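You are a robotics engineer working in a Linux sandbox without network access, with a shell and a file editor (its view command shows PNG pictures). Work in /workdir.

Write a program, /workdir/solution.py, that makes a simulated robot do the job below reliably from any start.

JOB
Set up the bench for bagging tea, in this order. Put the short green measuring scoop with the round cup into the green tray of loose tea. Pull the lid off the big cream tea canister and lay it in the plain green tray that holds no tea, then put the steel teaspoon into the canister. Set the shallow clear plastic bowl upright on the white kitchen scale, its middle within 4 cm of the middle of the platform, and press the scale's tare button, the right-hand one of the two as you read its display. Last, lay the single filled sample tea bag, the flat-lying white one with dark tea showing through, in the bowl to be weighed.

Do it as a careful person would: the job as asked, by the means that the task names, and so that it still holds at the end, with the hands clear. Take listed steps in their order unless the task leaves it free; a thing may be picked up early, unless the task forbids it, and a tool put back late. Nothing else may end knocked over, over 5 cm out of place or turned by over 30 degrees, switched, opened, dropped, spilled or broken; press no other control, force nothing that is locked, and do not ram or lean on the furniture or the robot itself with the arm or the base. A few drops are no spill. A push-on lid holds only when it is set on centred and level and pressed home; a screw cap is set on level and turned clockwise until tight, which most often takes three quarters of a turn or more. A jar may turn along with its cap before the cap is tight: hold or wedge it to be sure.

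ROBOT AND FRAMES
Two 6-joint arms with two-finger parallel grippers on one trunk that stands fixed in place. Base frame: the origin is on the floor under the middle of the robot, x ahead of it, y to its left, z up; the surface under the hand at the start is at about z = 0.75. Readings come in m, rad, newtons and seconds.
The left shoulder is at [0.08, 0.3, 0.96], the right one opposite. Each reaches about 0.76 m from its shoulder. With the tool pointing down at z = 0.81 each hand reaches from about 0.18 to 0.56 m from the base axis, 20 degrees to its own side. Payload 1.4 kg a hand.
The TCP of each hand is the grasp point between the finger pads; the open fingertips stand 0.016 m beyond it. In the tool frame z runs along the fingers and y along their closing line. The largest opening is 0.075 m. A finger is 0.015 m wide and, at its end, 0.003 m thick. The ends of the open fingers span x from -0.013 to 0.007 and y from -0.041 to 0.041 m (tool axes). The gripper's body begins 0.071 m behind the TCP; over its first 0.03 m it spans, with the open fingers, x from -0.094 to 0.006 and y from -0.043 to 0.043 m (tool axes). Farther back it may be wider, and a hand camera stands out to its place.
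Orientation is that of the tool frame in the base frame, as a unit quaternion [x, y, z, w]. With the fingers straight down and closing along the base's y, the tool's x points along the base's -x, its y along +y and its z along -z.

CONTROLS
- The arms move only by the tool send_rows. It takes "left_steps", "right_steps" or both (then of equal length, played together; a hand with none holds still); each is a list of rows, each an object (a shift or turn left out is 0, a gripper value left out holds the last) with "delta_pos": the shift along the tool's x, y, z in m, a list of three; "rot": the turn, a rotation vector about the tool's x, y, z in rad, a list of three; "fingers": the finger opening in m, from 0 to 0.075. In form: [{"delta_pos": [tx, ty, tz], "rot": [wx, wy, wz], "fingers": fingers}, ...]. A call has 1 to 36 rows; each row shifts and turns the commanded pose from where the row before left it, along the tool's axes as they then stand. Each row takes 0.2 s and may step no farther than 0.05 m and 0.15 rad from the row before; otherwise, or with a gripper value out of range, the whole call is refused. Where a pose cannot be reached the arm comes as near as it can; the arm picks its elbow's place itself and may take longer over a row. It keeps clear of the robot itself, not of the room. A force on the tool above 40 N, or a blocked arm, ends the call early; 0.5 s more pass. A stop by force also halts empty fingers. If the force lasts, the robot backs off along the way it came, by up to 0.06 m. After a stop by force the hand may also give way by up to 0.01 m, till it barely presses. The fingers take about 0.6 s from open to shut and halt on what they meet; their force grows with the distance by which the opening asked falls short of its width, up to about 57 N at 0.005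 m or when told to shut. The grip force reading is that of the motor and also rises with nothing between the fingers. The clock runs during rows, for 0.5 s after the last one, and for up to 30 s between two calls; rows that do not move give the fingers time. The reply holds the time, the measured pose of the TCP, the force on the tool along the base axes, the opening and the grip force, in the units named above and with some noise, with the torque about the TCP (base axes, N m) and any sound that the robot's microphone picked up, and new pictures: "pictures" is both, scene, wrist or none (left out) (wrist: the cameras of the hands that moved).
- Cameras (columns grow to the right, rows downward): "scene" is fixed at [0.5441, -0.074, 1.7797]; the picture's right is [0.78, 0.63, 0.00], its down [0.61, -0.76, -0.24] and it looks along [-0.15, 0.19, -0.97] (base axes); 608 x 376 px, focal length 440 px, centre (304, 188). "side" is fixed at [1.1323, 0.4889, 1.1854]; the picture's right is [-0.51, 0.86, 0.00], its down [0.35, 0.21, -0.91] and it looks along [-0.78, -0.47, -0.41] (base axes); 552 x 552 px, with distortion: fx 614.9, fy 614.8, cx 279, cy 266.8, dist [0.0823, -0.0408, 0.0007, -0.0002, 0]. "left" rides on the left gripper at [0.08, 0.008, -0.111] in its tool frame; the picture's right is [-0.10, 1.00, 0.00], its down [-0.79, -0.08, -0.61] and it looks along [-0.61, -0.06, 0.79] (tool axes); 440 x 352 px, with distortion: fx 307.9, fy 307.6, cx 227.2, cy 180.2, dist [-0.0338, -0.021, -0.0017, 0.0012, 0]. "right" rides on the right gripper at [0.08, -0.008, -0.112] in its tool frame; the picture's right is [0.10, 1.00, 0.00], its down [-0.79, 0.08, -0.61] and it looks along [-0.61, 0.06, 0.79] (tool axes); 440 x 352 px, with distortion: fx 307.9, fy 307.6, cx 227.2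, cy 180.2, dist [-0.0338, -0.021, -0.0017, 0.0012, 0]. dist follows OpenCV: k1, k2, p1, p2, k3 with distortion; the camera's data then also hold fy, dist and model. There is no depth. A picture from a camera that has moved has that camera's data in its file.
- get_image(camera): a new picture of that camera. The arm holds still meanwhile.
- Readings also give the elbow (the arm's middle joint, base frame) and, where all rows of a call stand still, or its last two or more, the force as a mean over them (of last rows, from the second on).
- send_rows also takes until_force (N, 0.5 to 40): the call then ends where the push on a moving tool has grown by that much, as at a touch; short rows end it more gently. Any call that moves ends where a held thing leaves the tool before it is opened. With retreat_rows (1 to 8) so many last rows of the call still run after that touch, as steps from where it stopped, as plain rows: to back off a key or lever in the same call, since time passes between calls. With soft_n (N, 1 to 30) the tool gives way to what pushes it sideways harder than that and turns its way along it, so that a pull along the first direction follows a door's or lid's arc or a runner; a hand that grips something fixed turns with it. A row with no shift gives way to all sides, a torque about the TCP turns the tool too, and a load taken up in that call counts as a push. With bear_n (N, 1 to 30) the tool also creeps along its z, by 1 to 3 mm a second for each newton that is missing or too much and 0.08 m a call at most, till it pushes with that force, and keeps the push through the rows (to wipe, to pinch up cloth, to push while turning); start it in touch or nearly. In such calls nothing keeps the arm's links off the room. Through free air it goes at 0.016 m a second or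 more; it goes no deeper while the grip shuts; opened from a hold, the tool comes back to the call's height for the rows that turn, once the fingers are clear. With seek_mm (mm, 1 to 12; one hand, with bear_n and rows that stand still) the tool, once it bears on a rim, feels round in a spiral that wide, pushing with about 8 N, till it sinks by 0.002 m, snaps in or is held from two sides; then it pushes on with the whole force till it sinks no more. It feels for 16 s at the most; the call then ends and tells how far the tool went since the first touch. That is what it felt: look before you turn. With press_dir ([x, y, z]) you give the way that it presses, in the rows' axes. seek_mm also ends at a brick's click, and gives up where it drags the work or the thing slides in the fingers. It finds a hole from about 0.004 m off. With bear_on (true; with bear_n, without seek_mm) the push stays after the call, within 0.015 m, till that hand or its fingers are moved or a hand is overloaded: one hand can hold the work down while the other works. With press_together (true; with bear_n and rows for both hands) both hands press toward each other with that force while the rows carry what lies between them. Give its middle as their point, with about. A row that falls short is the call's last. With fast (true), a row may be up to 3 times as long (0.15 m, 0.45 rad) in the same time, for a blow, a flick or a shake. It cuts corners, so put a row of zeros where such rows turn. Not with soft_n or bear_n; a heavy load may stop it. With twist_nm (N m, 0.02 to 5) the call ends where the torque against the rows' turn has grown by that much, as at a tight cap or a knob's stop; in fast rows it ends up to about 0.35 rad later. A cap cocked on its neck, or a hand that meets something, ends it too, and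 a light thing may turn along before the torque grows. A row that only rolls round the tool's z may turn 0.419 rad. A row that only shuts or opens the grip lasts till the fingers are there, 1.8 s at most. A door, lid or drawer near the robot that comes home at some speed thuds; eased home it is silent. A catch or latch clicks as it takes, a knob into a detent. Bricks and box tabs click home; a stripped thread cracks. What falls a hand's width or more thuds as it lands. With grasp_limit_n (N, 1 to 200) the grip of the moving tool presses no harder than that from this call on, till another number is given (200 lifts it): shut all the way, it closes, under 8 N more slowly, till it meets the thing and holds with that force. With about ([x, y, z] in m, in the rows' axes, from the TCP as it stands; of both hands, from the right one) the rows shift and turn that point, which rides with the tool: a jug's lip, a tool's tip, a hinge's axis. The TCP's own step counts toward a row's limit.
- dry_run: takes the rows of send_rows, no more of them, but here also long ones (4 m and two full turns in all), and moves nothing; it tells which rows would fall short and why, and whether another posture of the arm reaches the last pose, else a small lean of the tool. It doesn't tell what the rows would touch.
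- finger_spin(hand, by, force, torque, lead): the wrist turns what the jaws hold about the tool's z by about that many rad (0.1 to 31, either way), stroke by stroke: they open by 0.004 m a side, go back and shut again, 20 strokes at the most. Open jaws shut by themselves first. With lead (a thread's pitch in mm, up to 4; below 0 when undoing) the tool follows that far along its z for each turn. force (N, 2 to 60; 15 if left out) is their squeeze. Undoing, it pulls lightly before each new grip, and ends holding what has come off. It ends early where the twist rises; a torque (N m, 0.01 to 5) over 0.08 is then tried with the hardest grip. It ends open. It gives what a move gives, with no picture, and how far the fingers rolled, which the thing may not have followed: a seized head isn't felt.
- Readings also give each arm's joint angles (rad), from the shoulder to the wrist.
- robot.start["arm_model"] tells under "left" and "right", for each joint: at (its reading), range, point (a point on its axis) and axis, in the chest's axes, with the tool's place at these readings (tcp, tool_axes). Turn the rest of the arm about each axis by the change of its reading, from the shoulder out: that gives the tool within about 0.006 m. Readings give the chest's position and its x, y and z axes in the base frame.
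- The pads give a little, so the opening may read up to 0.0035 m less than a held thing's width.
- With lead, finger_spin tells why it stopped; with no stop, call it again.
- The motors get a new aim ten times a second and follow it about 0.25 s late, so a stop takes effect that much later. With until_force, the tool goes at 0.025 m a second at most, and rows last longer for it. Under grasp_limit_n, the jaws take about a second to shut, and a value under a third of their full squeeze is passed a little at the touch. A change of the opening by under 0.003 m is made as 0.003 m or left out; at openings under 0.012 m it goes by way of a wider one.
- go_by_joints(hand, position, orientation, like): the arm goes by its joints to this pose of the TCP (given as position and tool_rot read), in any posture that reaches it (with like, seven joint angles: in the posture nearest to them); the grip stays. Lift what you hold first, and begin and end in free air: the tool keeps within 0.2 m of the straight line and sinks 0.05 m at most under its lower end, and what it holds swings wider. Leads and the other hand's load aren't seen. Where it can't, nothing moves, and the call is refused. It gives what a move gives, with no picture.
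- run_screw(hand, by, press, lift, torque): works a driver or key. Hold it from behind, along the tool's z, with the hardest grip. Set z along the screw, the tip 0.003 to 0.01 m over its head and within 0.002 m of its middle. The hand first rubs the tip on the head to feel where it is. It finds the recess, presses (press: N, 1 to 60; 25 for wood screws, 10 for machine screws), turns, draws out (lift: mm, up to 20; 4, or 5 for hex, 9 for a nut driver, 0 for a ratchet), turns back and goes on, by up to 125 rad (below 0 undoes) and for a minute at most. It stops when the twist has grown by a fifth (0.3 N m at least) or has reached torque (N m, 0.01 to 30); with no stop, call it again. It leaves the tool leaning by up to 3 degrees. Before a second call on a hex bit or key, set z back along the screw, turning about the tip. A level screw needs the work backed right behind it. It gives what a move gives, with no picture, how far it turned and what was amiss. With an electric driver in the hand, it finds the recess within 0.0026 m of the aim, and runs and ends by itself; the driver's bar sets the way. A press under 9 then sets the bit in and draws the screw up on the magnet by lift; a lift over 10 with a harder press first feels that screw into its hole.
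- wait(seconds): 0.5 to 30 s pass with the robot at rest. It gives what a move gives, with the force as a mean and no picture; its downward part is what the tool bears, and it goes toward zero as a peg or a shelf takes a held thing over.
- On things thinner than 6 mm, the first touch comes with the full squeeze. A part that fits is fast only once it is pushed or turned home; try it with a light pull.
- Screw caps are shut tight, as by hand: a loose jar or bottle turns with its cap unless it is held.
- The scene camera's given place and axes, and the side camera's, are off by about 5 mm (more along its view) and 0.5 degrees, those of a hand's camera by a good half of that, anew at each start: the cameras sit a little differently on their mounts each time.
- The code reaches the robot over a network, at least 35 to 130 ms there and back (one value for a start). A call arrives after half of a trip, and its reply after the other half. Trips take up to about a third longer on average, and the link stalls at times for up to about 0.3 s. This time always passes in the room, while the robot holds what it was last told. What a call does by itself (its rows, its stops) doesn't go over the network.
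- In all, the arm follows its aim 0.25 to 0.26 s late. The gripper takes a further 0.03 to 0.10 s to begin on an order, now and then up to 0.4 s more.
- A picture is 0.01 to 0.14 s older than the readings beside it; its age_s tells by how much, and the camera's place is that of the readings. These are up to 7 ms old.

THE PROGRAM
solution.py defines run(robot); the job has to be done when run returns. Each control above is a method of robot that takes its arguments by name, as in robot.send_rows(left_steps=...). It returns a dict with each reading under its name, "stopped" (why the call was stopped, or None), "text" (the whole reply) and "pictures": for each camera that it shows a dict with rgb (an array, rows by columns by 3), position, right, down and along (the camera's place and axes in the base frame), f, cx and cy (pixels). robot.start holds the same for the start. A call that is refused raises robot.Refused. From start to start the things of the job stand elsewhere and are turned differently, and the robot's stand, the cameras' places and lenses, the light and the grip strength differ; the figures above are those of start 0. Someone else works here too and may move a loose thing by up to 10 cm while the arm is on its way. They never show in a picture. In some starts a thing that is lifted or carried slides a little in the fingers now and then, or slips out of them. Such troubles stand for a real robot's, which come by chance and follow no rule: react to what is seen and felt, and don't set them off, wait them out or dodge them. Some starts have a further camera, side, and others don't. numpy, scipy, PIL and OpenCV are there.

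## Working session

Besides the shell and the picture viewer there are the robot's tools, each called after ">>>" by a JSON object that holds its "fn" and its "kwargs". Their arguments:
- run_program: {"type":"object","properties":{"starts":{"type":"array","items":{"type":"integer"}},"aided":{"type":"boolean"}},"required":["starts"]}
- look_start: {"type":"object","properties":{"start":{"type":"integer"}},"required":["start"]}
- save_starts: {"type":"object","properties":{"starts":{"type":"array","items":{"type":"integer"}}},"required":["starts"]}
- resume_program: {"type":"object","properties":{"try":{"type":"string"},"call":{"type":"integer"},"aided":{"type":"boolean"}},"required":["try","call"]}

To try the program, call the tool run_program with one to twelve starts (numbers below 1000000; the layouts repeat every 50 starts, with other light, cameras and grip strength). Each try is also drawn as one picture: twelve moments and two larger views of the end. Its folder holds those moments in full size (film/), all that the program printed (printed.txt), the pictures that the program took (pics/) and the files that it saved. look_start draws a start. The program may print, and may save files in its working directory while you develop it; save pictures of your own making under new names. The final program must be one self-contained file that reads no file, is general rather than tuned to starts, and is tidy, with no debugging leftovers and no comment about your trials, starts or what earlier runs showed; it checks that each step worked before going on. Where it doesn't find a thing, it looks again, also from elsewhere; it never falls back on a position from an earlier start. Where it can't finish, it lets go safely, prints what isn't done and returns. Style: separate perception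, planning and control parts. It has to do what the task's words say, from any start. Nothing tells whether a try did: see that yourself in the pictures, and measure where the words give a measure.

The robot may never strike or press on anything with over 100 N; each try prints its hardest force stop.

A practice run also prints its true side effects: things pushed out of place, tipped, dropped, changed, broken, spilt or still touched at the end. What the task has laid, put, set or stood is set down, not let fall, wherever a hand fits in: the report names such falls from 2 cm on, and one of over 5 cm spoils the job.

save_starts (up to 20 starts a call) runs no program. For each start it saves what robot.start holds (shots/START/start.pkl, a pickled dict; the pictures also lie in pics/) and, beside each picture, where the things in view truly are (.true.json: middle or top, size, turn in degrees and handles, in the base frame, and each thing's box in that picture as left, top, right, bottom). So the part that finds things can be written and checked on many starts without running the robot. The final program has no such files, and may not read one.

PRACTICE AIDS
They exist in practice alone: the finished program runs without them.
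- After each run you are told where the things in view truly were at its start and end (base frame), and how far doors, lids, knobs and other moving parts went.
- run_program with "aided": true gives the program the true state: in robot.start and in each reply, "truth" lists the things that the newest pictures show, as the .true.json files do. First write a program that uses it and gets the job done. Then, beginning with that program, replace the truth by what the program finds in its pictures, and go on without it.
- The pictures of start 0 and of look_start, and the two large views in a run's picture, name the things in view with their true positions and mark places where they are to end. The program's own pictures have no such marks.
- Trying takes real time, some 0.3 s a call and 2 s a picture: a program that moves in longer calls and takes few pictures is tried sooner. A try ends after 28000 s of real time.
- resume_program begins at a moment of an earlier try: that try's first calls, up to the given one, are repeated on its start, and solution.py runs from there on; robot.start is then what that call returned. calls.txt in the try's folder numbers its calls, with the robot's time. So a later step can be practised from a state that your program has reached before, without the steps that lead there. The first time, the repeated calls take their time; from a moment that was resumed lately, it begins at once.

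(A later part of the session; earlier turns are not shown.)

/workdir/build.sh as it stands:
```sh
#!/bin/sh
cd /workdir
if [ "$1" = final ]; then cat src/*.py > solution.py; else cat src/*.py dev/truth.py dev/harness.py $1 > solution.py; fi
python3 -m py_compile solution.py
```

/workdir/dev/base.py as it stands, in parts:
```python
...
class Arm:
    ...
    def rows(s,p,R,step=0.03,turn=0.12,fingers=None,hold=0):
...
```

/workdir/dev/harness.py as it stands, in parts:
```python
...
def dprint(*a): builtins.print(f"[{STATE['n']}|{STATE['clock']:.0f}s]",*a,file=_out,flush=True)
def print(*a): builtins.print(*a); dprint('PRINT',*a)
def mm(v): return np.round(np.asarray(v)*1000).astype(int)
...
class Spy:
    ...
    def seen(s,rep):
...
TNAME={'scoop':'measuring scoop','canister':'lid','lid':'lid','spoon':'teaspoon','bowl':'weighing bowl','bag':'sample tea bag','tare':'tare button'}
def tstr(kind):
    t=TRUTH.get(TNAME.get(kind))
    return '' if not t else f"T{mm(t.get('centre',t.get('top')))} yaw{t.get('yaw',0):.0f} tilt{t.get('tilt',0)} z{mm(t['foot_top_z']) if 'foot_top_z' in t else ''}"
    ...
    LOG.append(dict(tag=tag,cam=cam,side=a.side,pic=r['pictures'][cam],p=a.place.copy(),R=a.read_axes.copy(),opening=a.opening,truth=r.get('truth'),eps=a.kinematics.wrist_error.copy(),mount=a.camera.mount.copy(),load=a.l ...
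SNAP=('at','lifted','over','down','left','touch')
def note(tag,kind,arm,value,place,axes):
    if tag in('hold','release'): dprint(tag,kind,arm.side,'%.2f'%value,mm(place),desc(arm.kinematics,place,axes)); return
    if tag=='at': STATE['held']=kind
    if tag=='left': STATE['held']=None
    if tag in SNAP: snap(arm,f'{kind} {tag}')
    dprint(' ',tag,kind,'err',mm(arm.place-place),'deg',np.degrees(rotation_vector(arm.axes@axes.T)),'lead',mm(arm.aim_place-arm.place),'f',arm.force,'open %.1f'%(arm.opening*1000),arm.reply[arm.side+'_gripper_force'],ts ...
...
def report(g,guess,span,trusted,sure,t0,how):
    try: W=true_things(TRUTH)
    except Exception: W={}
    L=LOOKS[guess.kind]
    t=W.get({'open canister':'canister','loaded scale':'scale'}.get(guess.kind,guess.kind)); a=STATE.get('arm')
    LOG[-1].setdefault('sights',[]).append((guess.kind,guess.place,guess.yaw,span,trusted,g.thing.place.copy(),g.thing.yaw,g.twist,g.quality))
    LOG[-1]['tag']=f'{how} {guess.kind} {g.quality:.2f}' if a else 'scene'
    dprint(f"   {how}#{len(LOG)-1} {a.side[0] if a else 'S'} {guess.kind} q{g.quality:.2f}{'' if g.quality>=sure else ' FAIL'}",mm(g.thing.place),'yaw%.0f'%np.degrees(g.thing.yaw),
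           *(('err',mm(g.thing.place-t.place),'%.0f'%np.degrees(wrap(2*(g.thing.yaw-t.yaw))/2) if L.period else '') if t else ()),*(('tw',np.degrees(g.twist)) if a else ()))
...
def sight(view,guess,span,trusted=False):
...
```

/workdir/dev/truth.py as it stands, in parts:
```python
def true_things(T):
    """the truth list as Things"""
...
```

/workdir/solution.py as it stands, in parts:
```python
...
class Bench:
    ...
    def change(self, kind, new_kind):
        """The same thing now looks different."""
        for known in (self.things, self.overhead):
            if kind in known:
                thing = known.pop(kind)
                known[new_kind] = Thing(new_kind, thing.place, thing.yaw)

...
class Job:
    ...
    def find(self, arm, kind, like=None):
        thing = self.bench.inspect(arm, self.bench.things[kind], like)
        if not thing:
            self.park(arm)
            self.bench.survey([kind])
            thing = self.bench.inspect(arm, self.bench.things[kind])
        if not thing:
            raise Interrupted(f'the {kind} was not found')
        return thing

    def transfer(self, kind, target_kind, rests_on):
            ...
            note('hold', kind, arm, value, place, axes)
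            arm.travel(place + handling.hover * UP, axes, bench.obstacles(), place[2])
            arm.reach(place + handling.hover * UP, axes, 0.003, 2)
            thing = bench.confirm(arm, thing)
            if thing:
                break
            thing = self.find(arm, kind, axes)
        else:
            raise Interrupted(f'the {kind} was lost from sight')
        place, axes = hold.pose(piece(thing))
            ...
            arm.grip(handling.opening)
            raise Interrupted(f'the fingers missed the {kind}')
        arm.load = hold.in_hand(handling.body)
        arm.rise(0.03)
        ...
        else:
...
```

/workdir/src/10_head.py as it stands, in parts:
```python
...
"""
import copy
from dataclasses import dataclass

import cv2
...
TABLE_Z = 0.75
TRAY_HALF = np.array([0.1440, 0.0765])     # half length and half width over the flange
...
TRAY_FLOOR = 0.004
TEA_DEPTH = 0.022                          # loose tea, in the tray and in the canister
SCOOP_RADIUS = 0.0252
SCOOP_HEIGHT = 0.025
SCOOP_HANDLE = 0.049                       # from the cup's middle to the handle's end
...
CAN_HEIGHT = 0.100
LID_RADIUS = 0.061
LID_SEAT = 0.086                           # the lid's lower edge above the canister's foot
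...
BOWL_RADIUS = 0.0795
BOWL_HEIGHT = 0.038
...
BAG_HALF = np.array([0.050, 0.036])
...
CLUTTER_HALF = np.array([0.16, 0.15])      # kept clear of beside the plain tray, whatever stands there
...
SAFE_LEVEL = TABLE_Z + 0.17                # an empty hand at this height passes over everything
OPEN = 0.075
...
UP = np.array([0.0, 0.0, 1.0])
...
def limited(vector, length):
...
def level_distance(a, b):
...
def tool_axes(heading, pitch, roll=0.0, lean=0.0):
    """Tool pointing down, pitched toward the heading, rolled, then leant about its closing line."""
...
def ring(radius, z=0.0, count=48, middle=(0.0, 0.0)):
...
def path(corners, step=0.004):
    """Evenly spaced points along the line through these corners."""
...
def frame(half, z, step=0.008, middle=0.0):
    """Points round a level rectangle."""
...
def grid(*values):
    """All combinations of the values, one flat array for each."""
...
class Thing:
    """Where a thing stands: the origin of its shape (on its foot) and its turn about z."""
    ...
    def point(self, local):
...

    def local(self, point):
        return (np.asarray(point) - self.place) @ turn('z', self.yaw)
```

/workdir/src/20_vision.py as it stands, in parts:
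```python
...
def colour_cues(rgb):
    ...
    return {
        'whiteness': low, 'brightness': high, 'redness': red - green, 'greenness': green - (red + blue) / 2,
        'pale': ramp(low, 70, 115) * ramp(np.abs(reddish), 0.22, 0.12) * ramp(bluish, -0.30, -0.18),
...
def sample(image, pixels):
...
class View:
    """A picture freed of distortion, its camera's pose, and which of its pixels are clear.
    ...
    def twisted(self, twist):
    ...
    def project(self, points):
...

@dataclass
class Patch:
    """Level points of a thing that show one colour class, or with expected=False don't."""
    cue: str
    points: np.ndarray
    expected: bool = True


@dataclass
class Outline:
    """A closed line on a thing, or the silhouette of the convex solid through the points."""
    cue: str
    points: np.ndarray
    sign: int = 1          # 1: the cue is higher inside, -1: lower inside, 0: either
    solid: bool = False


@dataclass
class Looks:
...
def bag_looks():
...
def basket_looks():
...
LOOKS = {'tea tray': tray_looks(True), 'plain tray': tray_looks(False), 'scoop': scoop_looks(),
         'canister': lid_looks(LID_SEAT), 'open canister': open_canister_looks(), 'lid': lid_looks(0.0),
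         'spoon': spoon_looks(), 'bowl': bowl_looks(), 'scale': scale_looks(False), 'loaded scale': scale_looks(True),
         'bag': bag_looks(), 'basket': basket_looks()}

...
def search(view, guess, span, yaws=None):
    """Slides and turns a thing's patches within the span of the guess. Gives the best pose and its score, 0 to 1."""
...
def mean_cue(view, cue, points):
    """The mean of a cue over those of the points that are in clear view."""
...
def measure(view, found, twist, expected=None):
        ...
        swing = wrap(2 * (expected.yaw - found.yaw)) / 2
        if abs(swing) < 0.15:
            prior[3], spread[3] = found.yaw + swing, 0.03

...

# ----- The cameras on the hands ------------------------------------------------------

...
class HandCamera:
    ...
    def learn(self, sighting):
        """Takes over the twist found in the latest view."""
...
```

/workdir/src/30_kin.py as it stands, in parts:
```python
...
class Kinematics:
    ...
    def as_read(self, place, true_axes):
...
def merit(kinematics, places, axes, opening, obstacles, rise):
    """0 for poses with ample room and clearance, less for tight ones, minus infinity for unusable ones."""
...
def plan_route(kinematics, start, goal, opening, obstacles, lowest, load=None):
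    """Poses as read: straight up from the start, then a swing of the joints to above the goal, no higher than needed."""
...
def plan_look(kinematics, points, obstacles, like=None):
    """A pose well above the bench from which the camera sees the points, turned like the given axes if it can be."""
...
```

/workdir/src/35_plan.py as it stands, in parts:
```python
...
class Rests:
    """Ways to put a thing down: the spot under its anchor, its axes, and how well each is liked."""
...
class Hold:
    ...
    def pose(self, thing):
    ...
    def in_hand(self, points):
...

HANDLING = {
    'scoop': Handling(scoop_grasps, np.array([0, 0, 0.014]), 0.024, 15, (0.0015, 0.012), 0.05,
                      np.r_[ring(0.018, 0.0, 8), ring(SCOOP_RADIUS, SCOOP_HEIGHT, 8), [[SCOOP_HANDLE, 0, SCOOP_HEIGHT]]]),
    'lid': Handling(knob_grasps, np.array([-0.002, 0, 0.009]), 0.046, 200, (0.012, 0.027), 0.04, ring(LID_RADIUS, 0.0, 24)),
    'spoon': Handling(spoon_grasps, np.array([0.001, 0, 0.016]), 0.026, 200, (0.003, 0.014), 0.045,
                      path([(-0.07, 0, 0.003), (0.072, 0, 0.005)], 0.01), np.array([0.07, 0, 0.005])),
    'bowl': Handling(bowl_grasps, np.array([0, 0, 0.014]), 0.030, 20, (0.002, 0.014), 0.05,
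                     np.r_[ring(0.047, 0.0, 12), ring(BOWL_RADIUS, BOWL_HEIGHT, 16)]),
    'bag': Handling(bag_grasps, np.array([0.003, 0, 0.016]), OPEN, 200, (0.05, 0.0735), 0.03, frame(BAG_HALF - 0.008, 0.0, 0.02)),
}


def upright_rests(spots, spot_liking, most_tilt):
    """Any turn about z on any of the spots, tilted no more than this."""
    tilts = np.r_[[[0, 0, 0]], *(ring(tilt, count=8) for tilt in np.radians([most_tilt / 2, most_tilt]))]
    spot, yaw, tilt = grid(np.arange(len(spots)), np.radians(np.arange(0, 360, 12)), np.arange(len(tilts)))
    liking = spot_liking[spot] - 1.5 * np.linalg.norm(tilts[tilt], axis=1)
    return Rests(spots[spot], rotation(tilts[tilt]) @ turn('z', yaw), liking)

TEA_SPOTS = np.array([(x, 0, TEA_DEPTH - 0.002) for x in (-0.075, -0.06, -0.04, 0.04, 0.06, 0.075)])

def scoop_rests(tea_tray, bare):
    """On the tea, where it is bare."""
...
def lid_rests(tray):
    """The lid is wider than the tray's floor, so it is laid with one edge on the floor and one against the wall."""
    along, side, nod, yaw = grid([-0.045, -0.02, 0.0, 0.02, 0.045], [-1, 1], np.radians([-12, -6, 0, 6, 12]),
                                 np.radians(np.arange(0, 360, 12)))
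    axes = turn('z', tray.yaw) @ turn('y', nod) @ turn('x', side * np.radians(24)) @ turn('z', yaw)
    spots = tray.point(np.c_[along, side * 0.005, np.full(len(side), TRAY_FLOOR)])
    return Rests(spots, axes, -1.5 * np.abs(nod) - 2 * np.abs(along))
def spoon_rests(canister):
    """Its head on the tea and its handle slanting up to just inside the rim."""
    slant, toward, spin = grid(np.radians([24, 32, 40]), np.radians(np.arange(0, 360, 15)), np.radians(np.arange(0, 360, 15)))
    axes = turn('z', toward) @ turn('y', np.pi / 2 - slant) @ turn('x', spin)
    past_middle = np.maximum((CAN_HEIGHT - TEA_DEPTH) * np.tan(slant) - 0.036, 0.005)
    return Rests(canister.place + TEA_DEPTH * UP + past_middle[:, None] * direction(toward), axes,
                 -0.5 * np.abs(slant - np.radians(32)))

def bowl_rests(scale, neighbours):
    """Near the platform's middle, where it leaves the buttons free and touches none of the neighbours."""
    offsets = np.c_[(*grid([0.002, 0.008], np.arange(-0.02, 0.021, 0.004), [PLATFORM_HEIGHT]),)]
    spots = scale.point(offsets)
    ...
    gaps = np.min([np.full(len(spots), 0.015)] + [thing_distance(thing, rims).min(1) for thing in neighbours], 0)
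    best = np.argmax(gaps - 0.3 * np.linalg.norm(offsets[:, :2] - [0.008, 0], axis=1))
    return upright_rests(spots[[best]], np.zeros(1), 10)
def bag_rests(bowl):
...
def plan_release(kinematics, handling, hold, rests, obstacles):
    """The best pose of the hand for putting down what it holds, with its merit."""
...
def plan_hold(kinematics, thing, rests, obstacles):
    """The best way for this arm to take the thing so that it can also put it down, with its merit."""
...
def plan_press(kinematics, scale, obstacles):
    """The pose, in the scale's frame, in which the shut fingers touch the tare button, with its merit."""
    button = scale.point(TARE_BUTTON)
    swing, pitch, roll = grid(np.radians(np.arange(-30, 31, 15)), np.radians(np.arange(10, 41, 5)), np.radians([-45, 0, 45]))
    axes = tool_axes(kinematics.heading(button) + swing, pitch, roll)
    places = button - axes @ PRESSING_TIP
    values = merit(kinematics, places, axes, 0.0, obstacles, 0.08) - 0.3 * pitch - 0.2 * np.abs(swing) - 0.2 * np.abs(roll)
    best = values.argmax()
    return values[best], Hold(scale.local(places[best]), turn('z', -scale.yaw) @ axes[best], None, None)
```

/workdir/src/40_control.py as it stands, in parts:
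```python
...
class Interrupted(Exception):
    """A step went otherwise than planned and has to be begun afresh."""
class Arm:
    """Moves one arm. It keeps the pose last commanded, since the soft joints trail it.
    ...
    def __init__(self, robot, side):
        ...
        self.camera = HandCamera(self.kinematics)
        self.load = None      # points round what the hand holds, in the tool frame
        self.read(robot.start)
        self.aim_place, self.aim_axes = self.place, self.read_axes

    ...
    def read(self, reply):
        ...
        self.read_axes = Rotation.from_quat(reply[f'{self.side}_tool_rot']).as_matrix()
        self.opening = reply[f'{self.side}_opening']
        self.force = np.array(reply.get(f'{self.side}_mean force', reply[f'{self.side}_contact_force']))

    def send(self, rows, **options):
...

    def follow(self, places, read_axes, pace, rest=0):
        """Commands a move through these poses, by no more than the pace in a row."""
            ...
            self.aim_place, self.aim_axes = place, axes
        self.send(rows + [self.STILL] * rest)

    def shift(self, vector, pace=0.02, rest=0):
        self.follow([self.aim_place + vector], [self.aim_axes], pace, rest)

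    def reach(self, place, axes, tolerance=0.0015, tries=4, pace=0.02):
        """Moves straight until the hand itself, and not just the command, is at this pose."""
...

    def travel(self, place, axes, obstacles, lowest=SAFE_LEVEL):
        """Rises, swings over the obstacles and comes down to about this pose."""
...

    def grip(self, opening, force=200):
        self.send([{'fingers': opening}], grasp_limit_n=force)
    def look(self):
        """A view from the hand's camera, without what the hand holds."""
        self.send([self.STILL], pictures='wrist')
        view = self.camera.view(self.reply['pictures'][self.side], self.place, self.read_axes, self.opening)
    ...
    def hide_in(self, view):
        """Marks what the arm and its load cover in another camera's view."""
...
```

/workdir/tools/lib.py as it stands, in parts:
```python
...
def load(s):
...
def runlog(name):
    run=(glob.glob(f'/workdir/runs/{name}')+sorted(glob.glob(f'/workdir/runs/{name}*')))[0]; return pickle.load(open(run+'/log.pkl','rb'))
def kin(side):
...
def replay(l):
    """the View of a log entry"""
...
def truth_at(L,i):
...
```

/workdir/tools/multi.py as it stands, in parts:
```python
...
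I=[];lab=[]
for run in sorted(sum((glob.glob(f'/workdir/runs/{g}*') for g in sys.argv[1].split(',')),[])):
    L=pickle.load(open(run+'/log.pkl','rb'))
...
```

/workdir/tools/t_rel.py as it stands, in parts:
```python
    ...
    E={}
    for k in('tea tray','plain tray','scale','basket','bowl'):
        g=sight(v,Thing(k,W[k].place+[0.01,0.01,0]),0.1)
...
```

View /workdir/view/a.png

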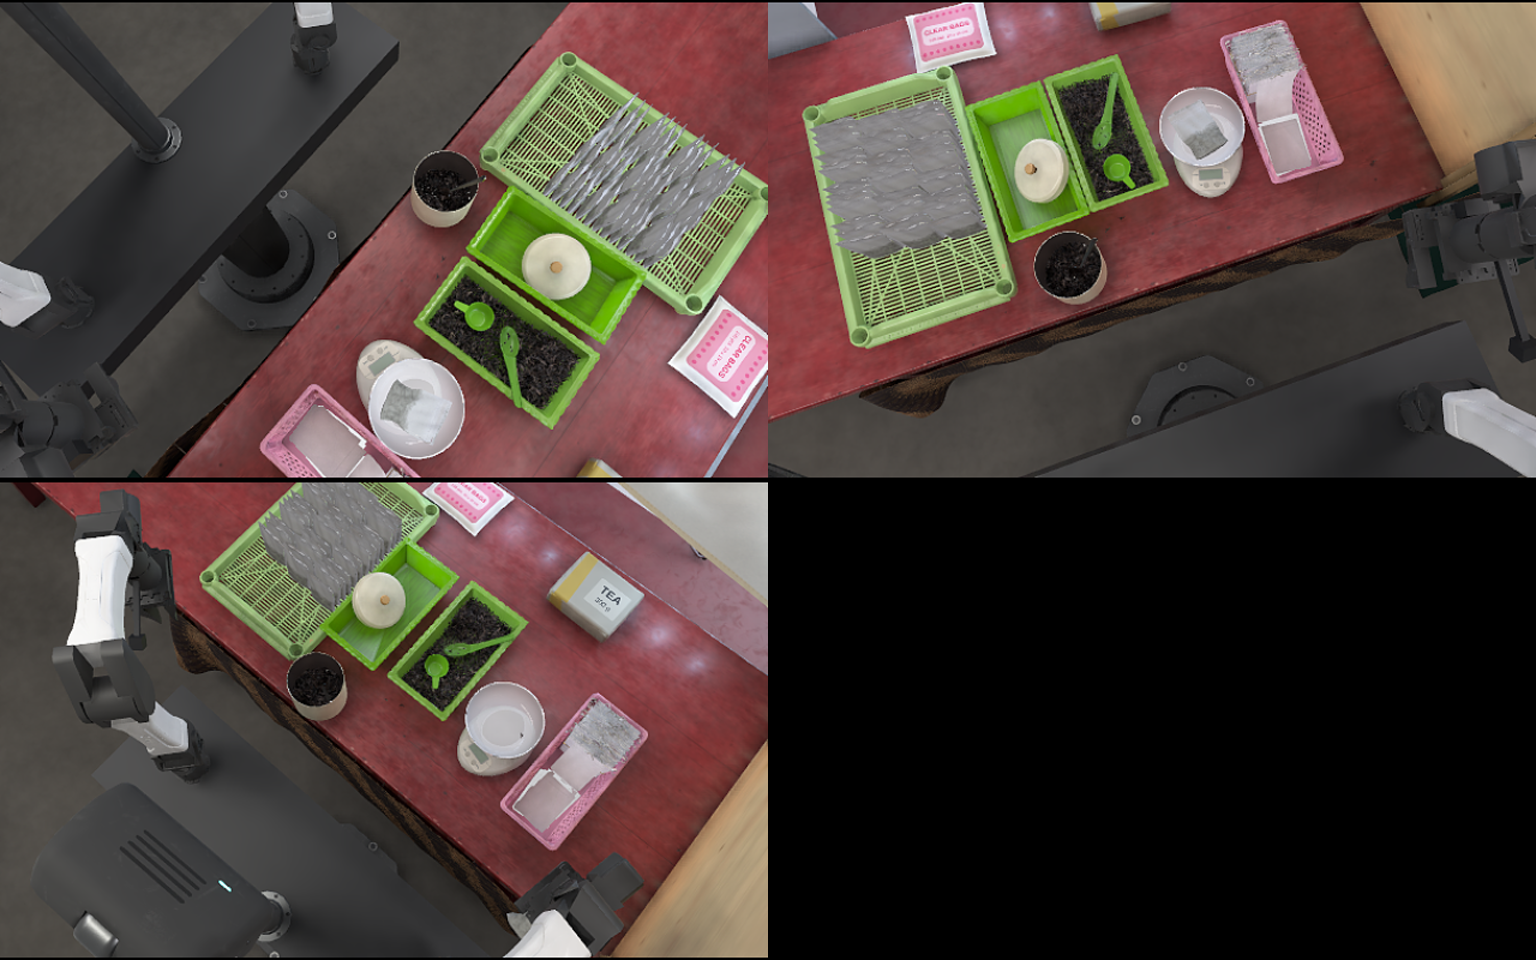

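```bash
cd /workdir && cat > tools/t_check.py <<'EOF'
from lib import *
for k in LOOKS: LOOKS[k].sure=0
for run in sorted(sum((glob.glob(f'/workdir/runs/{g}*') for g in sys.argv[1].split(',')),[])):
    L=pickle.load(open(run+'/log.pkl','rb')); out=[]
    for i,l in enumerate(L):
        S=l.get('sights'); 
        if not S or l['cam']=='scene': continue
        x=S[-1]; th=Thing(x[0],x[5],x[6]); v=replay(l).twisted(x[7]); T=truth_at(L,i); W=true_things(T)
        if x[0]=='tea tray':
            g=sight(v,Thing('scoop',th.place+(TEA_DEPTH-0.004)*UP),(0.12,0.06)); out.append(f"scoop#{i} q{g.quality:.2f} {np.round(th.local(g.thing.place)*1000)} true{np.round(th.local(W['scoop'].place)*1000)} bare"+str(np.round([mean_cue(v,'dark',th.point(s+np.r_[ring(0.03,count=16),ring(0.015,count=8)])) for s in TEA_SPOTS],2)))
        if x[0]=='plain tray':
            g,sc=search(v,Thing('lid',th.place+0.025*UP),(0.10,0.05)); out.append(f"lid#{i} sc{sc:.2f} {np.round(th.local(g.place)*1000)} true{np.round(th.local(T['lid']['centre'])*1000)}")
        if x[0]=='bowl' and th.place[2]>0.77:
            P=th.point(np.concatenate([ring(r,0.012,int(r*1500)) for r in np.arange(0.005,0.05,0.005)])); b=sample(v.cues['brightness'],v.project(P)[None])[0]
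            out.append(f"bag#{i} pct{np.percentile(b,[10,25,50,90]).round()} ratio {np.percentile(b,15)/np.percentile(b,90):.2f}")
    print(run.split('/')[-1]); print('  '+'\n  '.join(out))
EOF
python3 tools/t_check.py 008,009
```

```text
008_start0
  scoop#1 q0.57 [ 92. -32.  19.] true[ -9. 171.   3.] bare[0.87 0.97 0.97 0.55 0.82 1.  ]
  scoop#11 q0.65 [-28.   6.  18.] true[-30.  10.  16.] bare[0.79 0.79 0.59 0.52 0.71 0.98]
  lid#12 sc0.39 [99. 45. 25.] true[-242.   -3.  108.]
  lid#22 sc0.45 [ 96. -32.  25.] true[-2. 87. 46.]
  bag#39 pct[194. 197. 199. 201.] ratio 0.97
  bag#46 pct[181. 183. 185. 189.] ratio 0.96
  bag#56 pct[120. 135. 166. 198.] ratio 0.63
009_start0
  scoop#1 q0.64 [ 86. -24.  19.] true[ -9. 172.   3.] bare[0.87 0.97 0.97 0.56 0.83 1.  ]
  scoop#9 q0.69 [-55.   7.  20.] true[-52.  10.  15.] bare[0.54 0.53 0.3  0.54 0.72 0.98]
  lid#10 sc0.38 [97. 45. 25.] true[-242.   -3.  108.]
  lid#18 sc0.86 [10. -7. 25.] true[ 3. -3. 45.]
  bag#36 pct[187. 191. 193. 197.] ratio 0.96
  bag#42 pct[173. 175. 177. 180.] ratio 0.96
  bag#50 pct[124. 131. 174. 185.] ratio 0.68
009_start1
  scoop#1 q0.60 [ 86. -27.  19.] true[ -8. 170.   6.] bare[0.84 1.   1.   0.58 0.83 1.  ]
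  scoop#9 q0.52 [-42.  -9.  19.] true[-57.  -6.  21.] bare[0.44 0.37 0.41 0.52 0.47 0.7 ]
  lid#10 sc0.32 [101.  10.  25.] true[-224.   -4.  112.]
  lid#18 sc0.88 [-48.  -5.  25.] true[-48.  -5.  50.]
  bag#39 pct[174. 177. 179. 183.] ratio 0.96
  bag#45 pct[194. 196. 199. 203.] ratio 0.96
  bag#53 pct[122. 129. 176. 187.] ratio 0.67
009_start3
  scoop#1 q0.62 [-111.   38.   19.] true[   6. -167.    3.] bare[1.   0.83 0.54 0.99 0.98 0.98]
  scoop#9 q0.73 [-53.  15.  20.] true[-52.  16.  12.] bare[0.57 0.49 0.25 0.46 0.59 0.84]
  lid#10 sc0.33 [103.  28.  25.] true[-237.    5.  105.]
  lid#18 sc0.74 [ 0.  6. 25.] true[-5.  7. 46.]
  bag#36 pct[198. 200. 203. 210.] ratio 0.95
  bag#42 pct[196. 198. 200. 207.] ratio 0.95
  bag#46 pct[135. 167. 192. 203.] ratio 0.69
  bag#48 pct[137. 180. 184. 194.] ratio 0.79
009_start5
  scoop#1 q0.62 [ 83. -21.  19.] true[ -7. 168.   6.] bare[0.8  0.97 0.97 0.54 0.83 0.99]
  scoop#9 q0.54 [-49.  -6.  19.] true[-61.  -1.  13.] bare[0.2  0.33 0.33 0.5  0.4  0.64]
  lid#10 sc0.34 [72. 47. 25.] true[-225.    2.  112.]
  lid#18 sc0.91 [-18.  -3.  25.] true[-28. -12.  58.]
  bag#36 pct[214. 216. 219. 225.] ratio 0.95
  bag#42 pct[206. 210. 213. 218.] ratio 0.95
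  bag#50 pct[140. 147. 187. 204.] ratio 0.70
```

```bash
cd /workdir && python3 - <<'EOF'
def sub(p,a,b):
    s=open(p).read(); assert a in s,(p,a); open(p,'w').write(s.replace(a,b,1))
H='src/10_head.py'
sub(H,"TEA_DEPTH = 0.022                          # loose tea, in the tray and in the canister","TEA_DEPTH = 0.018")
sub(H,'''    def local(self, point):''','''    def shifted(self, vector):
        return Thing(self.kind, self.place + vector, self.yaw)

    def local(self, point):''')
V='src/20_vision.py'
sub(V,'''        if abs(swing) < 0.15:
            prior[3], spread[3] = found.yaw + swing, 0.03''','''        if abs(swing) < 0.12:
            prior[3], spread[3] = found.yaw + swing, 0.03 + abs(swing)''')
sub(V,"'bag': bag_looks(), 'basket': basket_looks()}","""'bag': bag_looks(), 'basket': basket_looks(),
         'scoop on tea': Looks([Patch('green', np.r_[ring(0.021, 0.02, 16), ring(0.012, 0.02, 8)]),
                                Patch('dark', ring(0.035, 0.02, 24))], [], 0.0, 0.0)}""")
sub(V,'''# ----- The cameras on the hands''','''# ----- Whether a thing is in its place -----------------------------------------------

def disc(radius, z):
    return np.concatenate([ring(r, z, round(1500 * r)) for r in np.arange(0.005, radius + 1e-6, 0.005)])


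def bare_tea(view, tray, spots):
    """For spots in the tray's frame: the share of their surroundings that shows nothing but tea."""
    return np.array([mean_cue(view, 'dark', tray.point(spot + disc(0.035, 0.01))) for spot in spots])


def scoop_in_tea(view, tray):
    scoop, score = search(view, Thing('scoop on tea', tray.place + TEA_DEPTH * UP), (0.11, 0.045))
    judged('scoop', score, tray.local(scoop.place))
    return score > 0.72


def lid_in_tray(view, tray):
    lid, score = search(view, Thing('lid', tray.place + 0.025 * UP), (0.13, 0.08))
    judged('lid', score, tray.local(lid.place))
    return score > 0.6 and (np.abs(tray.local(lid.place)[:2]) < (0.09, 0.028)).all()


def bag_in_bowl(view, bowl):
    """The tea in the bag darkens a good part of the bowl's bottom."""
    pixels = view.project(bowl.point(disc(0.05, 0.012)))[None]
    brightness = sample(view.cues['brightness'], pixels)[sample(view.clear, pixels) > 0.99]
    judged('bag', np.percentile(brightness, 15) / np.percentile(brightness, 90), len(brightness))
    return len(brightness) > 100 and np.percentile(brightness, 15) < 0.82 * np.percentile(brightness, 90)


# ----- The cameras on the hands''')

P='src/35_plan.py'
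s=open(P).read()
a=s.index('@dataclass\nclass Handling'); b=s.index('@dataclass\nclass Hold')
s=s[:a]+'''@dataclass
class Handling:
    grasps: callable
    pad: np.ndarray        # the point between the fingers that meets the thing, in the tool frame
    body: np.ndarray       # points round the thing, in its frame
    opening: float         # on the way in and out
    widths: tuple          # the opening reads between these while the thing is held
    hover: float           # how far above the grasp the last look is taken
    entry: float           # from how far above it is lowered into its place
    shut: float = 0.0
    squeeze: float = 200
    flat: bool = False     # it is taken with the fingertips on the table
    sink: float = 0.01     # how far below the planned height it is lowered at most
    snug: float = 0.0      # how far it is slid toward its lower side before it is let go
    anchor: tuple = (0.0, 0.0, 0.0)


'''+s[b:]
a=s.index('HANDLING = {'); b=s.index('def upright_rests')
s=s[:a]+'''HANDLING = {
    'scoop': Handling(scoop_grasps, np.array([0, 0, 0.014]),
                      np.r_[ring(0.018, 0.0, 8), ring(SCOOP_RADIUS, SCOOP_HEIGHT, 8), [[SCOOP_HANDLE, 0, SCOOP_HEIGHT]]],
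                      opening=0.024, widths=(0.0012, 0.012), hover=0.05, entry=0.06, squeeze=15),
    'lid': Handling(knob_grasps, np.array([-0.002, 0, 0.009]), ring(LID_RADIUS, 0.0, 24),
                    opening=0.046, widths=(0.012, 0.027), hover=0.04, entry=0.07, snug=0.012),
    'spoon': Handling(spoon_grasps, np.array([0.001, 0, 0.016]), path([(-0.07, 0, 0.003), (0.072, 0, 0.005)], 0.01),
                      opening=0.026, widths=(0.002, 0.014), hover=0.045, entry=0.11, flat=True, sink=0.014,
                      anchor=(0.07, 0, 0.005)),
    'bowl': Handling(bowl_grasps, np.array([0, 0, 0.014]), np.r_[ring(0.047, 0.0, 12), ring(BOWL_RADIUS, BOWL_HEIGHT, 16)],
                     opening=0.030, widths=(0.0012, 0.014), hover=0.05, entry=0.04, squeeze=20),
    'bag': Handling(bag_grasps, np.array([0.003, 0, 0.016]), frame(BAG_HALF - 0.008, 0.0, 0.02),
                    opening=OPEN, widths=(0.03, 0.06), hover=0.03, entry=0.05, shut=0.038, flat=True, sink=-0.004),
}


'''+s[b:]
s=s.replace("TEA_SPOTS = np.array([(x, 0, TEA_DEPTH - 0.002) for","TEA_SPOTS = np.array([(x, 0, TEA_DEPTH) for")
s=s.replace("np.radians([-12, -6, 0, 6, 12]),\n","np.radians([-8, -4, 0, 4, 8]),\n")
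s=s.replace("side * np.radians(24))","side * np.radians(30))").replace("side * 0.005, np.full","side * 0.010, np.full")
s=s.replace('''    """Its head on the tea and its handle slanting up to just inside the rim."""''','''    """Its head in the tea and its handle slanting up to just inside the rim."""''')
s=s.replace('''np.maximum((CAN_HEIGHT - TEA_DEPTH) * np.tan(slant) - 0.036, 0.005)
    return Rests(canister.place + TEA_DEPTH * UP''','''np.maximum(CAN_HEIGHT * np.tan(slant) - 0.044, 0.0)
    return Rests(canister.place + 0.01 * UP''')
s=s.replace("slant, toward, spin = grid(np.radians([24, 32, 40])","slant, toward, spin = grid(np.radians([20, 28, 36])").replace("np.abs(slant - np.radians(32))","np.abs(slant - np.radians(28))")
s=s.replace("grid([0.002, 0.008], np.arange(-0.02, 0.021, 0.004)","grid([0.004, 0.01], np.arange(-0.016, 0.017, 0.004)").replace("[0.008, 0], axis=1","[0.01, 0], axis=1")
s=s.replace("np.radians(np.arange(10, 41, 5)), np.radians([-45, 0, 45]))","np.radians(np.arange(10, 46, 5)), np.radians([-45, 0, 45]))")
s=s.replace('''    values = merit(kinematics, places, axes, 0.0, obstacles, 0.08) - 0.3 * pitch - 0.2 * np.abs(swing) - 0.2 * np.abs(roll)
''','''    values = merit(kinematics, places, axes, 0.0, obstacles, 0.08) - 0.3 * pitch - 0.2 * np.abs(swing) - 0.2 * np.abs(roll)
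    values -= 0.3 * level_distance(button, kinematics.base)
''')
open(P,'w').write(s)

C='src/40_control.py'
sub(C,"        self.load = None      # points round what the hand holds, in the tool frame\n","        self.load = None      # points round what the hand holds, in the tool frame\n        self.sounds = []\n")
sub(C,"        self.opening = reply[f'{self.side}_opening']\n","        self.opening = reply[f'{self.side}_opening']\n        self.sounds += re.findall(r'heard: (.*)', reply.get('text', ''))\n")
sub(H,"import copy\n","import copy\nimport re\n")
sub(C,"def follow(self, places, read_axes, pace, rest=0):","def follow(self, places, read_axes, pace, opening=None):")
sub(C,"        self.send(rows + [self.STILL] * rest)\n","        if opening is not None:\n            rows[0]['fingers'] = opening\n        self.send(rows)\n")
sub(C,'''    def shift(self, vector, pace=0.02, rest=0):
        self.follow([self.aim_place + vector], [self.aim_axes], pace, rest)''','''    def shift(self, vector, pace=0.02):
        self.follow([self.aim_place + vector], [self.aim_axes], pace)''')
s=open(C).read()
a=s.index('    def travel('); b=s.index('    def grip(')
s=s[:a]+'''    def travel(self, place, axes, obstacles, lowest=SAFE_LEVEL, opening=None):
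        """Rises, swings over the obstacles, setting the fingers meanwhile, and comes down to about this pose."""
        goal = (place, self.kinematics.as_read(place, axes))
        places, read_axes = plan_route(self.kinematics, (self.place, self.read_axes), goal,
                                       max(self.opening, opening or 0.0), obstacles, lowest, self.load)
        pace = 0.045 if self.load is None else 0.028
        if places[0, 2] > self.place[2] + 0.002:
            self.reach(places[0], self.axes, 0.008, 2, pace)
        self.follow(places, read_axes, pace, opening)
        if places[-1, 2] > place[2] + 0.002:
            self.follow([place], [goal[1]], 0.025)

    def lower(self, place, axes, deeper=0.0, firmness=0.006):
        """Comes down from above this place to that much below it, or until something bears the hand.

        It is borne when it stays behind its command by the firmness more than it does in free air.
        """
        self.reach(place + 0.03 * UP, axes, 0.002, 3)
        self.shift(-0.016 * UP, 0.008)
        trail = self.place[2] - self.aim_place[2]
        while self.place[2] > place[2] - deeper + 0.001:
            press = self.place[2] - self.aim_place[2] - trail
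            stepped(self, place, press)
            if press > firmness:
                self.shift((press - 0.002) * UP)
                break
            sideways = limited((place - self.place)[:2], 0.004) * 0.7 * (press < 0.003)
            self.shift(np.r_[sideways, -np.clip(self.place[2] - place[2] + deeper, 0.002, 0.004)])

    def rise(self, height):
        """Goes straight up by about this much, gently at first."""
        place, axes = self.place, self.axes
        self.follow([place + 0.02 * UP], [self.read_axes], 0.007)
        self.reach(place + height * UP, axes, 0.012, 2, 0.012)

'''+s[b:]
open(C,'w').write(s)
EOF
cat > src/45_bench.py <<'EOF'


# =====================================================================================
# Keeping track of the bench
# =====================================================================================

PARKING = {'left': (np.array([0.22, 0.50, 1.0]), tool_axes(np.radians(50), np.radians(5))),
           'right': (np.array([0.24, -0.34, 1.0]), tool_axes(np.radians(-10), np.radians(5)))}
BENCH_MIDDLE, BENCH_SPAN = np.array([0.56, 0.0, TABLE_Z]), (0.28, 0.5)
LOOKOUTS = [np.array([x, y, TABLE_Z]) for x in (0.40, 0.60) for y in (-0.28, -0.09, 0.10, 0.29)]
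# The second of each pair shows best from above, so it is placed by its distance from the first.
NEIGHBOURS = {'tea tray': 'plain tray', 'scale': 'basket'}


class Bench:
    """Knows where the things are, from the scene camera and, more exactly, from the cameras on the hands."""

    def __init__(self, robot, arms):
        self.robot, self.arms = robot, arms
        self.things = {}
        self.overhead = {}            # where the scene camera last saw each thing
        self.offset = np.zeros(3)     # from there to where the hands find it
        self.doubted = []             # what the scene camera saw and a hand's camera then didn't
        self.view = None              # the latest view from a hand

    def obstacles(self, *left_out):
        things = [thing for kind, thing in self.things.items() if kind not in left_out]
        if 'plain tray' in self.things:
            tray = self.things['plain tray']
            beside = [tray.point([0, side * (TRAY_HALF[1] + 0.025 + CLUTTER_HALF[1]), 0]) for side in (-1, 1)]
            things.append(Thing('clutter', max(beside, key=lambda place: place[1]), tray.yaw))
        return things

    def change(self, kind, new_kind):
        """The same thing now looks different."""
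        for known in (self.things, self.overhead):
            if kind in known:
                thing = known.pop(kind)
                known[new_kind] = Thing(new_kind, thing.place, thing.yaw)

    def forget(self, kind):
        self.things.pop(kind, None)
        self.overhead.pop(kind, None)

    def park(self, *arms):
        """Takes these arms out of the way and out of the scene camera's view."""
        for arm in arms:
            place, axes = PARKING[arm.side]
            if np.linalg.norm(arm.place - place) > 0.04:
                arm.travel(place, axes, self.obstacles(), place[2])

    def make_way_for(self, arm):
        self.park(*(other for other in self.arms if other is not arm))

    # ----- With the scene camera -----

    def scene_view(self):
        view = View(self.robot.get_image(camera='scene')['pictures']['scene'])
        for arm in self.arms:
            arm.hide_in(view)
        return view

    def survey(self, *kinds):
        """Looks for these things from above: near where they were, else over the whole bench."""
        view = self.scene_view()
        for kind in kinds:
            if kind in self.things:
                sighting = sight(view, self.things[kind].shifted(-self.offset), 0.125)
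            else:
                sighting = sight(view, Thing(kind, BENCH_MIDDLE + TRAY_FLOOR * UP * (kind == 'scoop')), BENCH_SPAN)
            if sighting and not any(doubt.kind == kind and level_distance(doubt.place, sighting.thing.place) < 0.01
                                    for doubt in self.doubted):
                self.note_overhead(sighting.thing)

    def note_overhead(self, seen):
        """Moves a known thing as far as it has moved in the scene camera, unless a hand has seen that already."""
        known, before, thing = self.things.get(seen.kind), self.overhead.get(seen.kind), seen.shifted(self.offset)
        if known:
            options = [known]
            if before:
                options.append(Thing(seen.kind, known.place + (seen.place - before.place) * [1, 1, 0], seen.yaw))
            nearest = min(options, key=lambda option: level_distance(option.place, thing.place))
            if level_distance(nearest.place, thing.place) < 0.035:
                thing = nearest
        self.things[seen.kind], self.overhead[seen.kind] = thing, seen

    # ----- With the cameras on the hands -----

    def note_sighting(self, arm, sighting):
        if not sighting:
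            return None
        arm.camera.learn(sighting)
        self.view = self.view.twisted(sighting.twist)
        thing = self.things[sighting.thing.kind] = sighting.thing
        above, neighbour = self.overhead.get(thing.kind), self.overhead.get(NEIGHBOURS.get(thing.kind))
        if thing.kind in NEIGHBOURS and above and level_distance(above.place, thing.place) < 0.04:
            self.offset = (thing.place - above.place) * [1, 1, 0]
            if neighbour:
                self.things[neighbour.kind] = neighbour.shifted(self.offset)
        return thing

    def confirm(self, arm, thing):
        """Measures a thing once more from where the hand is."""
        self.view = arm.look()
        return self.note_sighting(arm, confirm(self.view, thing))

    def look_at(self, arm, points, like=None):
        self.make_way_for(arm)
        arm.travel(*plan_look(arm.kinematics, points, self.obstacles(), like), self.obstacles(), opening=OPEN)
        self.view = arm.look()

    def inspect(self, arm, kind, like=None):
        """Takes the hand's camera to where it sees a known thing well, and measures the thing."""
        guess = self.things[kind]
        self.look_at(arm, guess.point(np.concatenate([outline.points for outline in LOOKS[kind].outlines])[::4]), like)
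        if kind in NEIGHBOURS.values() and kind in self.overhead:
            return guess
        return self.note_sighting(arm, sight(self.view, guess, 0.12, trusted=True))

    def require(self, arm, kind, like=None):
        """The thing as the hand's camera measures it; if it isn't there, it has to be found anew."""
        thing = self.inspect(arm, kind, like)
        if not thing:
            if kind in self.overhead:
                self.doubted.append(self.overhead[kind])
            self.forget(kind)
            raise Interrupted(f'the {kind} is not where it was')
        return thing

    def seek(self, kind):
        """Looks over the bench with the hands' cameras, place by place."""
        for spot in LOOKOUTS:
            arm = min(self.arms, key=lambda candidate: level_distance(candidate.kinematics.base, spot))
            self.look_at(arm, spot + ring(0.13, count=16))
            guess = Thing(kind, spot + TRAY_FLOOR * UP * (kind == 'scoop'))
            if self.note_sighting(arm, sight(self.view, guess, 0.16)):
                return
        self.doubted.clear()
        raise Interrupted(f'the {kind} was not found')

    def locate(self, *kinds):
        """Makes sure that the places of these things are known."""
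        if any(kind not in self.things for kind in kinds):
            self.park(*self.arms)
        self.survey(*kinds)
        for kind in kinds:
            if kind not in self.things:
                self.seek(kind)
EOF
cat > src/50_job.py <<'EOF'


# =====================================================================================
# The job
# =====================================================================================

class Job:
    """The steps. Each one raises Interrupted unless it ends with its result seen or heard."""

    ATTEMPTS = 6

    def __init__(self, robot):
        self.arms = [Arm(robot, 'left'), Arm(robot, 'right')]
        self.bench = Bench(robot, self.arms)
        self.bare = np.ones(len(TEA_SPOTS))
        self.moved = set()    # the things that have been in a hand

    # ----- Moving a thing -----

    def piece(self, kind):
        """What the fingers take: the thing, or the lid of a shut canister."""
        thing = self.bench.things[kind]
        return Thing('lid', thing.place + LID_SEAT * UP) if kind == 'canister' else thing

    def plan(self, arm, kind, rests):
        return plan_hold(arm.kinematics, self.piece(kind), rests(), self.bench.obstacles(kind))

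    def choose_arm(self, kind, rests):
        return max(self.arms, key=lambda arm: self.plan(arm, kind, rests)[0])

    def holds(self, arm, handling):
        arm.send([arm.STILL])
        return handling.widths[0] < arm.opening < handling.widths[1]

    def take(self, arm, kind, rests):
        """Measures a thing from afar and again from just above, grips it and lifts it."""
        bench, handling = self.bench, HANDLING[self.piece(kind).kind]
        hold = self.plan(arm, kind, rests)[1]
        for _ in range(3):
            bench.require(arm, kind, hold and hold.pose(self.piece(kind))[1])
            value, hold = self.plan(arm, kind, rests)
            if not hold:
                raise Interrupted(f'the {arm.side} hand finds no way to take the {kind}')
            place, axes = hold.pose(self.piece(kind))
            note('hold', kind, arm, value, place, axes)
            arm.travel(place + handling.hover * UP, axes, bench.obstacles(), place[2], handling.opening)
            arm.reach(place + handling.hover * UP, axes, 0.003, 2)
            if bench.confirm(arm, bench.things[kind]):
                break
        else:
            raise Interrupted(f'the {kind} was lost from sight')
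        place, axes = hold.pose(self.piece(kind))
        arm.lower(place, axes, *((0.012, 0.011) if handling.flat else ()))
        note('at', kind, arm, value, place, axes)
        arm.grip(handling.shut, handling.squeeze)
        note('shut', kind, arm, value, place, axes)
        if not self.holds(arm, handling):
            raise Interrupted(f'the fingers missed the {kind}')
        arm.load = hold.in_hand(handling.body)
        self.moved.add(self.piece(kind).kind)
        bench.change('canister', 'open canister') if kind == 'canister' else bench.forget(kind)
        return hold

    def put(self, arm, handling, hold, target, rests):
        """Carries what the hand holds to the target, which it watches meanwhile, and sets it down there."""
        bench = self.bench
        arm.rise(0.03)
        note('lifted', target, arm, 0, arm.place, arm.axes)
        bench.survey(target)
        for _ in range(3):
            before = bench.things[target]
            value, place, axes = plan_release(arm.kinematics, handling, hold, rests(), bench.obstacles())
            note('release', target, arm, value, place, axes)
            if value == -np.inf:
                raise Interrupted(f'the {arm.side} hand finds no way into the {target}')
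            arm.travel(place + handling.entry * UP, axes, bench.obstacles(), place[2])
            note('over', target, arm, value, place, axes)
            bench.survey(target)
            if level_distance(before.place, bench.things[target].place) < 0.008:
                break
        if not self.holds(arm, handling):
            raise Interrupted('the hand has lost what it held')
        arm.lower(place, axes, handling.sink)
        if handling.snug:
            arm.shift(limited((axes @ hold.thing_axes)[:, 2] * [1, 1, 0], handling.snug), 0.006)
        note('down', target, arm, value, place, axes)
        arm.grip(handling.opening)
        arm.load = None
        arm.rise(0.06)
        note('left', target, arm, value, place, axes)

    def transfer(self, kind, target, rests, arm):
        handling = HANDLING[self.piece(kind).kind]
        hold = self.take(arm, kind, rests)
        for _ in range(3):
            try:
                return self.put(arm, handling, hold, target, rests)
            except Interrupted:
                if arm.load is None or not self.holds(arm, handling):
                    raise
        raise Interrupted(f'the {kind} could not be put down')

    def recover(self):
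        """Lets go and takes the hands up and away."""
        for arm in self.arms:
            if arm.opening < 0.024 or arm.load is not None:
                arm.grip(min(arm.opening + 0.035, OPEN))
            arm.load = None
        self.bench.park(*self.arms)

    # ----- The steps -----

    def put_scoop(self):
        bench = self.bench

        def rests():
            return scoop_rests(bench.things['tea tray'], self.bare)

        def is_done(arm):
            tray = bench.require(arm, 'tea tray')
            self.bare = bare_tea(bench.view, tray, TEA_SPOTS)
            return 'scoop' in self.moved and scoop_in_tea(bench.view, tray)

        bench.locate('tea tray', 'plain tray')
        if is_done(self.nearest_arm('tea tray')):
            return
        bench.locate('scoop')
        arm = self.choose_arm('scoop', rests)
        self.transfer('scoop', 'tea tray', rests, arm)
        if not is_done(arm):
            raise Interrupted('the scoop is not in the tea')

    def nearest_arm(self, kind):
        return min(self.arms, key=lambda arm: level_distance(arm.kinematics.base, self.bench.things[kind].place))

    def lay_lid(self):
        bench = self.bench

        def rests():
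            return lid_rests(bench.things['plain tray'])

        def is_done(arm):
            tray = bench.require(arm, 'plain tray')
            return lid_in_tray(bench.view, tray)

        bench.locate('plain tray')
        if 'lid' in self.moved and is_done(self.nearest_arm('plain tray')):
            return
        kind = 'lid' if 'open canister' in bench.things else 'canister'
        bench.locate(kind)
        arm = self.choose_arm(kind, rests)
        self.transfer(kind, 'plain tray', rests, arm)
        if not is_done(arm):
            raise Interrupted('the lid is not in the plain tray')

    def put_spoon(self):
        bench = self.bench

        def rests():
            return spoon_rests(bench.things['open canister'])

        bench.locate('open canister', 'spoon')
        arm = self.choose_arm('spoon', rests)
        bench.require(arm, 'open canister')
        self.transfer('spoon', 'open canister', rests, arm)
        bench.require(arm, 'open canister')

    def set_bowl(self):
        bench = self.bench

        def rests():
            return bowl_rests(bench.things['scale'], bench.obstacles('scale', 'bowl'))

        bench.locate('scale', 'bowl')
        arm = self.choose_arm('bowl', rests)
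        bench.require(arm, 'scale')
        self.transfer('bowl', 'scale', rests, arm)
        bench.things['bowl'] = Thing('bowl', rests().spots[0])
        bowl = bench.require(arm, 'bowl')
        judged('bowl', level_distance(bowl.place, bench.things['scale'].place), bench.things['scale'].local(bowl.place))
        bench.change('scale', 'loaded scale')

    def tare(self):
        bench = self.bench
        bench.locate('loaded scale')

        def plan(arm):
            return plan_press(arm.kinematics, bench.things['loaded scale'], bench.obstacles('loaded scale'))

        arm = max(self.arms, key=lambda candidate: plan(candidate)[0])
        scale = bench.require(arm, 'loaded scale', plan(arm)[1].pose(bench.things['loaded scale'])[1])
        value, hold = plan(arm)
        place, axes = hold.pose(scale)
        note('hold', 'tare', arm, value, place, axes)
        back = -axes[:, 2]
        arm.travel(place + 0.045 * back + 0.02 * UP, axes, bench.obstacles(), place[2], 0.0)
        for height in (0.045 * back + 0.02 * UP, 0.03 * UP):
            arm.reach(place + height, axes)
            scale = bench.confirm(arm, scale)
            if not scale:
                raise Interrupted('the buttons were lost from sight')
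            place = hold.pose(scale)[0]
        arm.sounds.clear()
        arm.lower(place, axes, 0.0)
        note('touch', 'tare', arm, value, place, axes)
        while not any('click' in sound for sound in arm.sounds) and arm.place[2] - arm.aim_place[2] < 0.028 and arm.place[2] > place[2] - 0.015:
            arm.shift(-0.004 * UP)
            note('press', 'tare', arm, value, place, axes)
        arm.shift(-0.003 * UP)
        note('pressed', 'tare', arm, value, place, axes)
        arm.follow([place + 0.015 * UP, place + 0.06 * back + 0.02 * UP], [arm.aim_axes] * 2, 0.012)
        if not any('click' in sound for sound in arm.sounds):
            raise Interrupted('the tare button did not click')

    def lay_bag(self):
        bench = self.bench

        def rests():
            return bag_rests(bench.things['bowl'])

        def is_done(arm):
            bowl = bench.require(arm, 'bowl')
            return 'bag' in self.moved and bag_in_bowl(bench.view, bowl)

        bench.locate('bowl')
        if is_done(self.nearest_arm('bowl')):
            return
        bench.locate('bag')
        arm = self.choose_arm('bag', rests)
        self.transfer('bag', 'bowl', rests, arm)
        if not is_done(arm):
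            raise Interrupted('the bag is not in the bowl')

    def attempt(self, step):
        for _ in range(self.ATTEMPTS):
            try:
                step()
                return True
            except Interrupted as trouble:
                print(f'Trouble: {trouble}.')
                self.recover()
        return False

    def do(self):
        steps = [('put the scoop into the tea', self.put_scoop), ('lay the lid in the plain tray', self.lay_lid),
                 ('put the teaspoon into the canister', self.put_spoon), ('set the bowl on the scale', self.set_bowl),
                 ('press the tare button', self.tare), ('lay the sample bag in the bowl', self.lay_bag)]
        self.bench.park(*self.arms)
        self.bench.survey('tea tray', 'plain tray', 'scoop', 'canister', 'spoon', 'bowl', 'scale', 'bag', 'basket')
        while steps and self.attempt(steps[0][1]):
            steps.pop(0)
        self.bench.park(*self.arms)
        print('Not done: ' + '; '.join(name for name, _ in steps) + '.' if steps else 'The bench is set up.')


def run(robot):
    Job(robot).do()
EOF
python3 - <<'EOF'
H='/workdir/dev/harness.py'
s=open(H).read()
s=s.replace("def note(tag,kind,arm,value,place,axes):\n","""def judged(what,score,where): dprint('   JUDGE',what,'%.3f'%score,mm(where) if np.ndim(where) else where)
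STEPS=[]
def stepped(arm,place,press): STEPS.append('%d/%d/%.0f'%(1000*(arm.place[2]-place[2]),1000*press,arm.force[2]))
def note(tag,kind,arm,value,place,axes):
    if tag in('lifted','release','over','down','left'): kind=STATE.get('held') or kind
    if STEPS and tag in('at','down','touch'): dprint('    steps z/press/f',' '.join(STEPS)); STEPS.clear()
""")
s=s.replace("SNAP=('at','lifted','over','down','left','touch')","SNAP=('over',)")
s=s.replace("def tstr(kind):","def tstr(kind):\n    if TNAME.get(kind) not in [t['name'] for t in STATE['last'].get('truth') or []]: return ''")
open(H,'w').write(s)
EOF
./build.sh && cat > tools/brief.sh <<'EOF'
#!/bin/sh
# brief.sh RUNPREFIX [pattern]
for f in /workdir/runs/$1*/out.txt; do echo "== $(basename $(dirname $f))"; grep -E "${2:-MOVED|STOPPED|PRINT|JUDGE|Traceback|Error| [lr] .*FAIL|SOUND}" $f | cut -c1-${3:-170}; done
EOF
chmod +x tools/brief.sh
```

```text
(no output)
```

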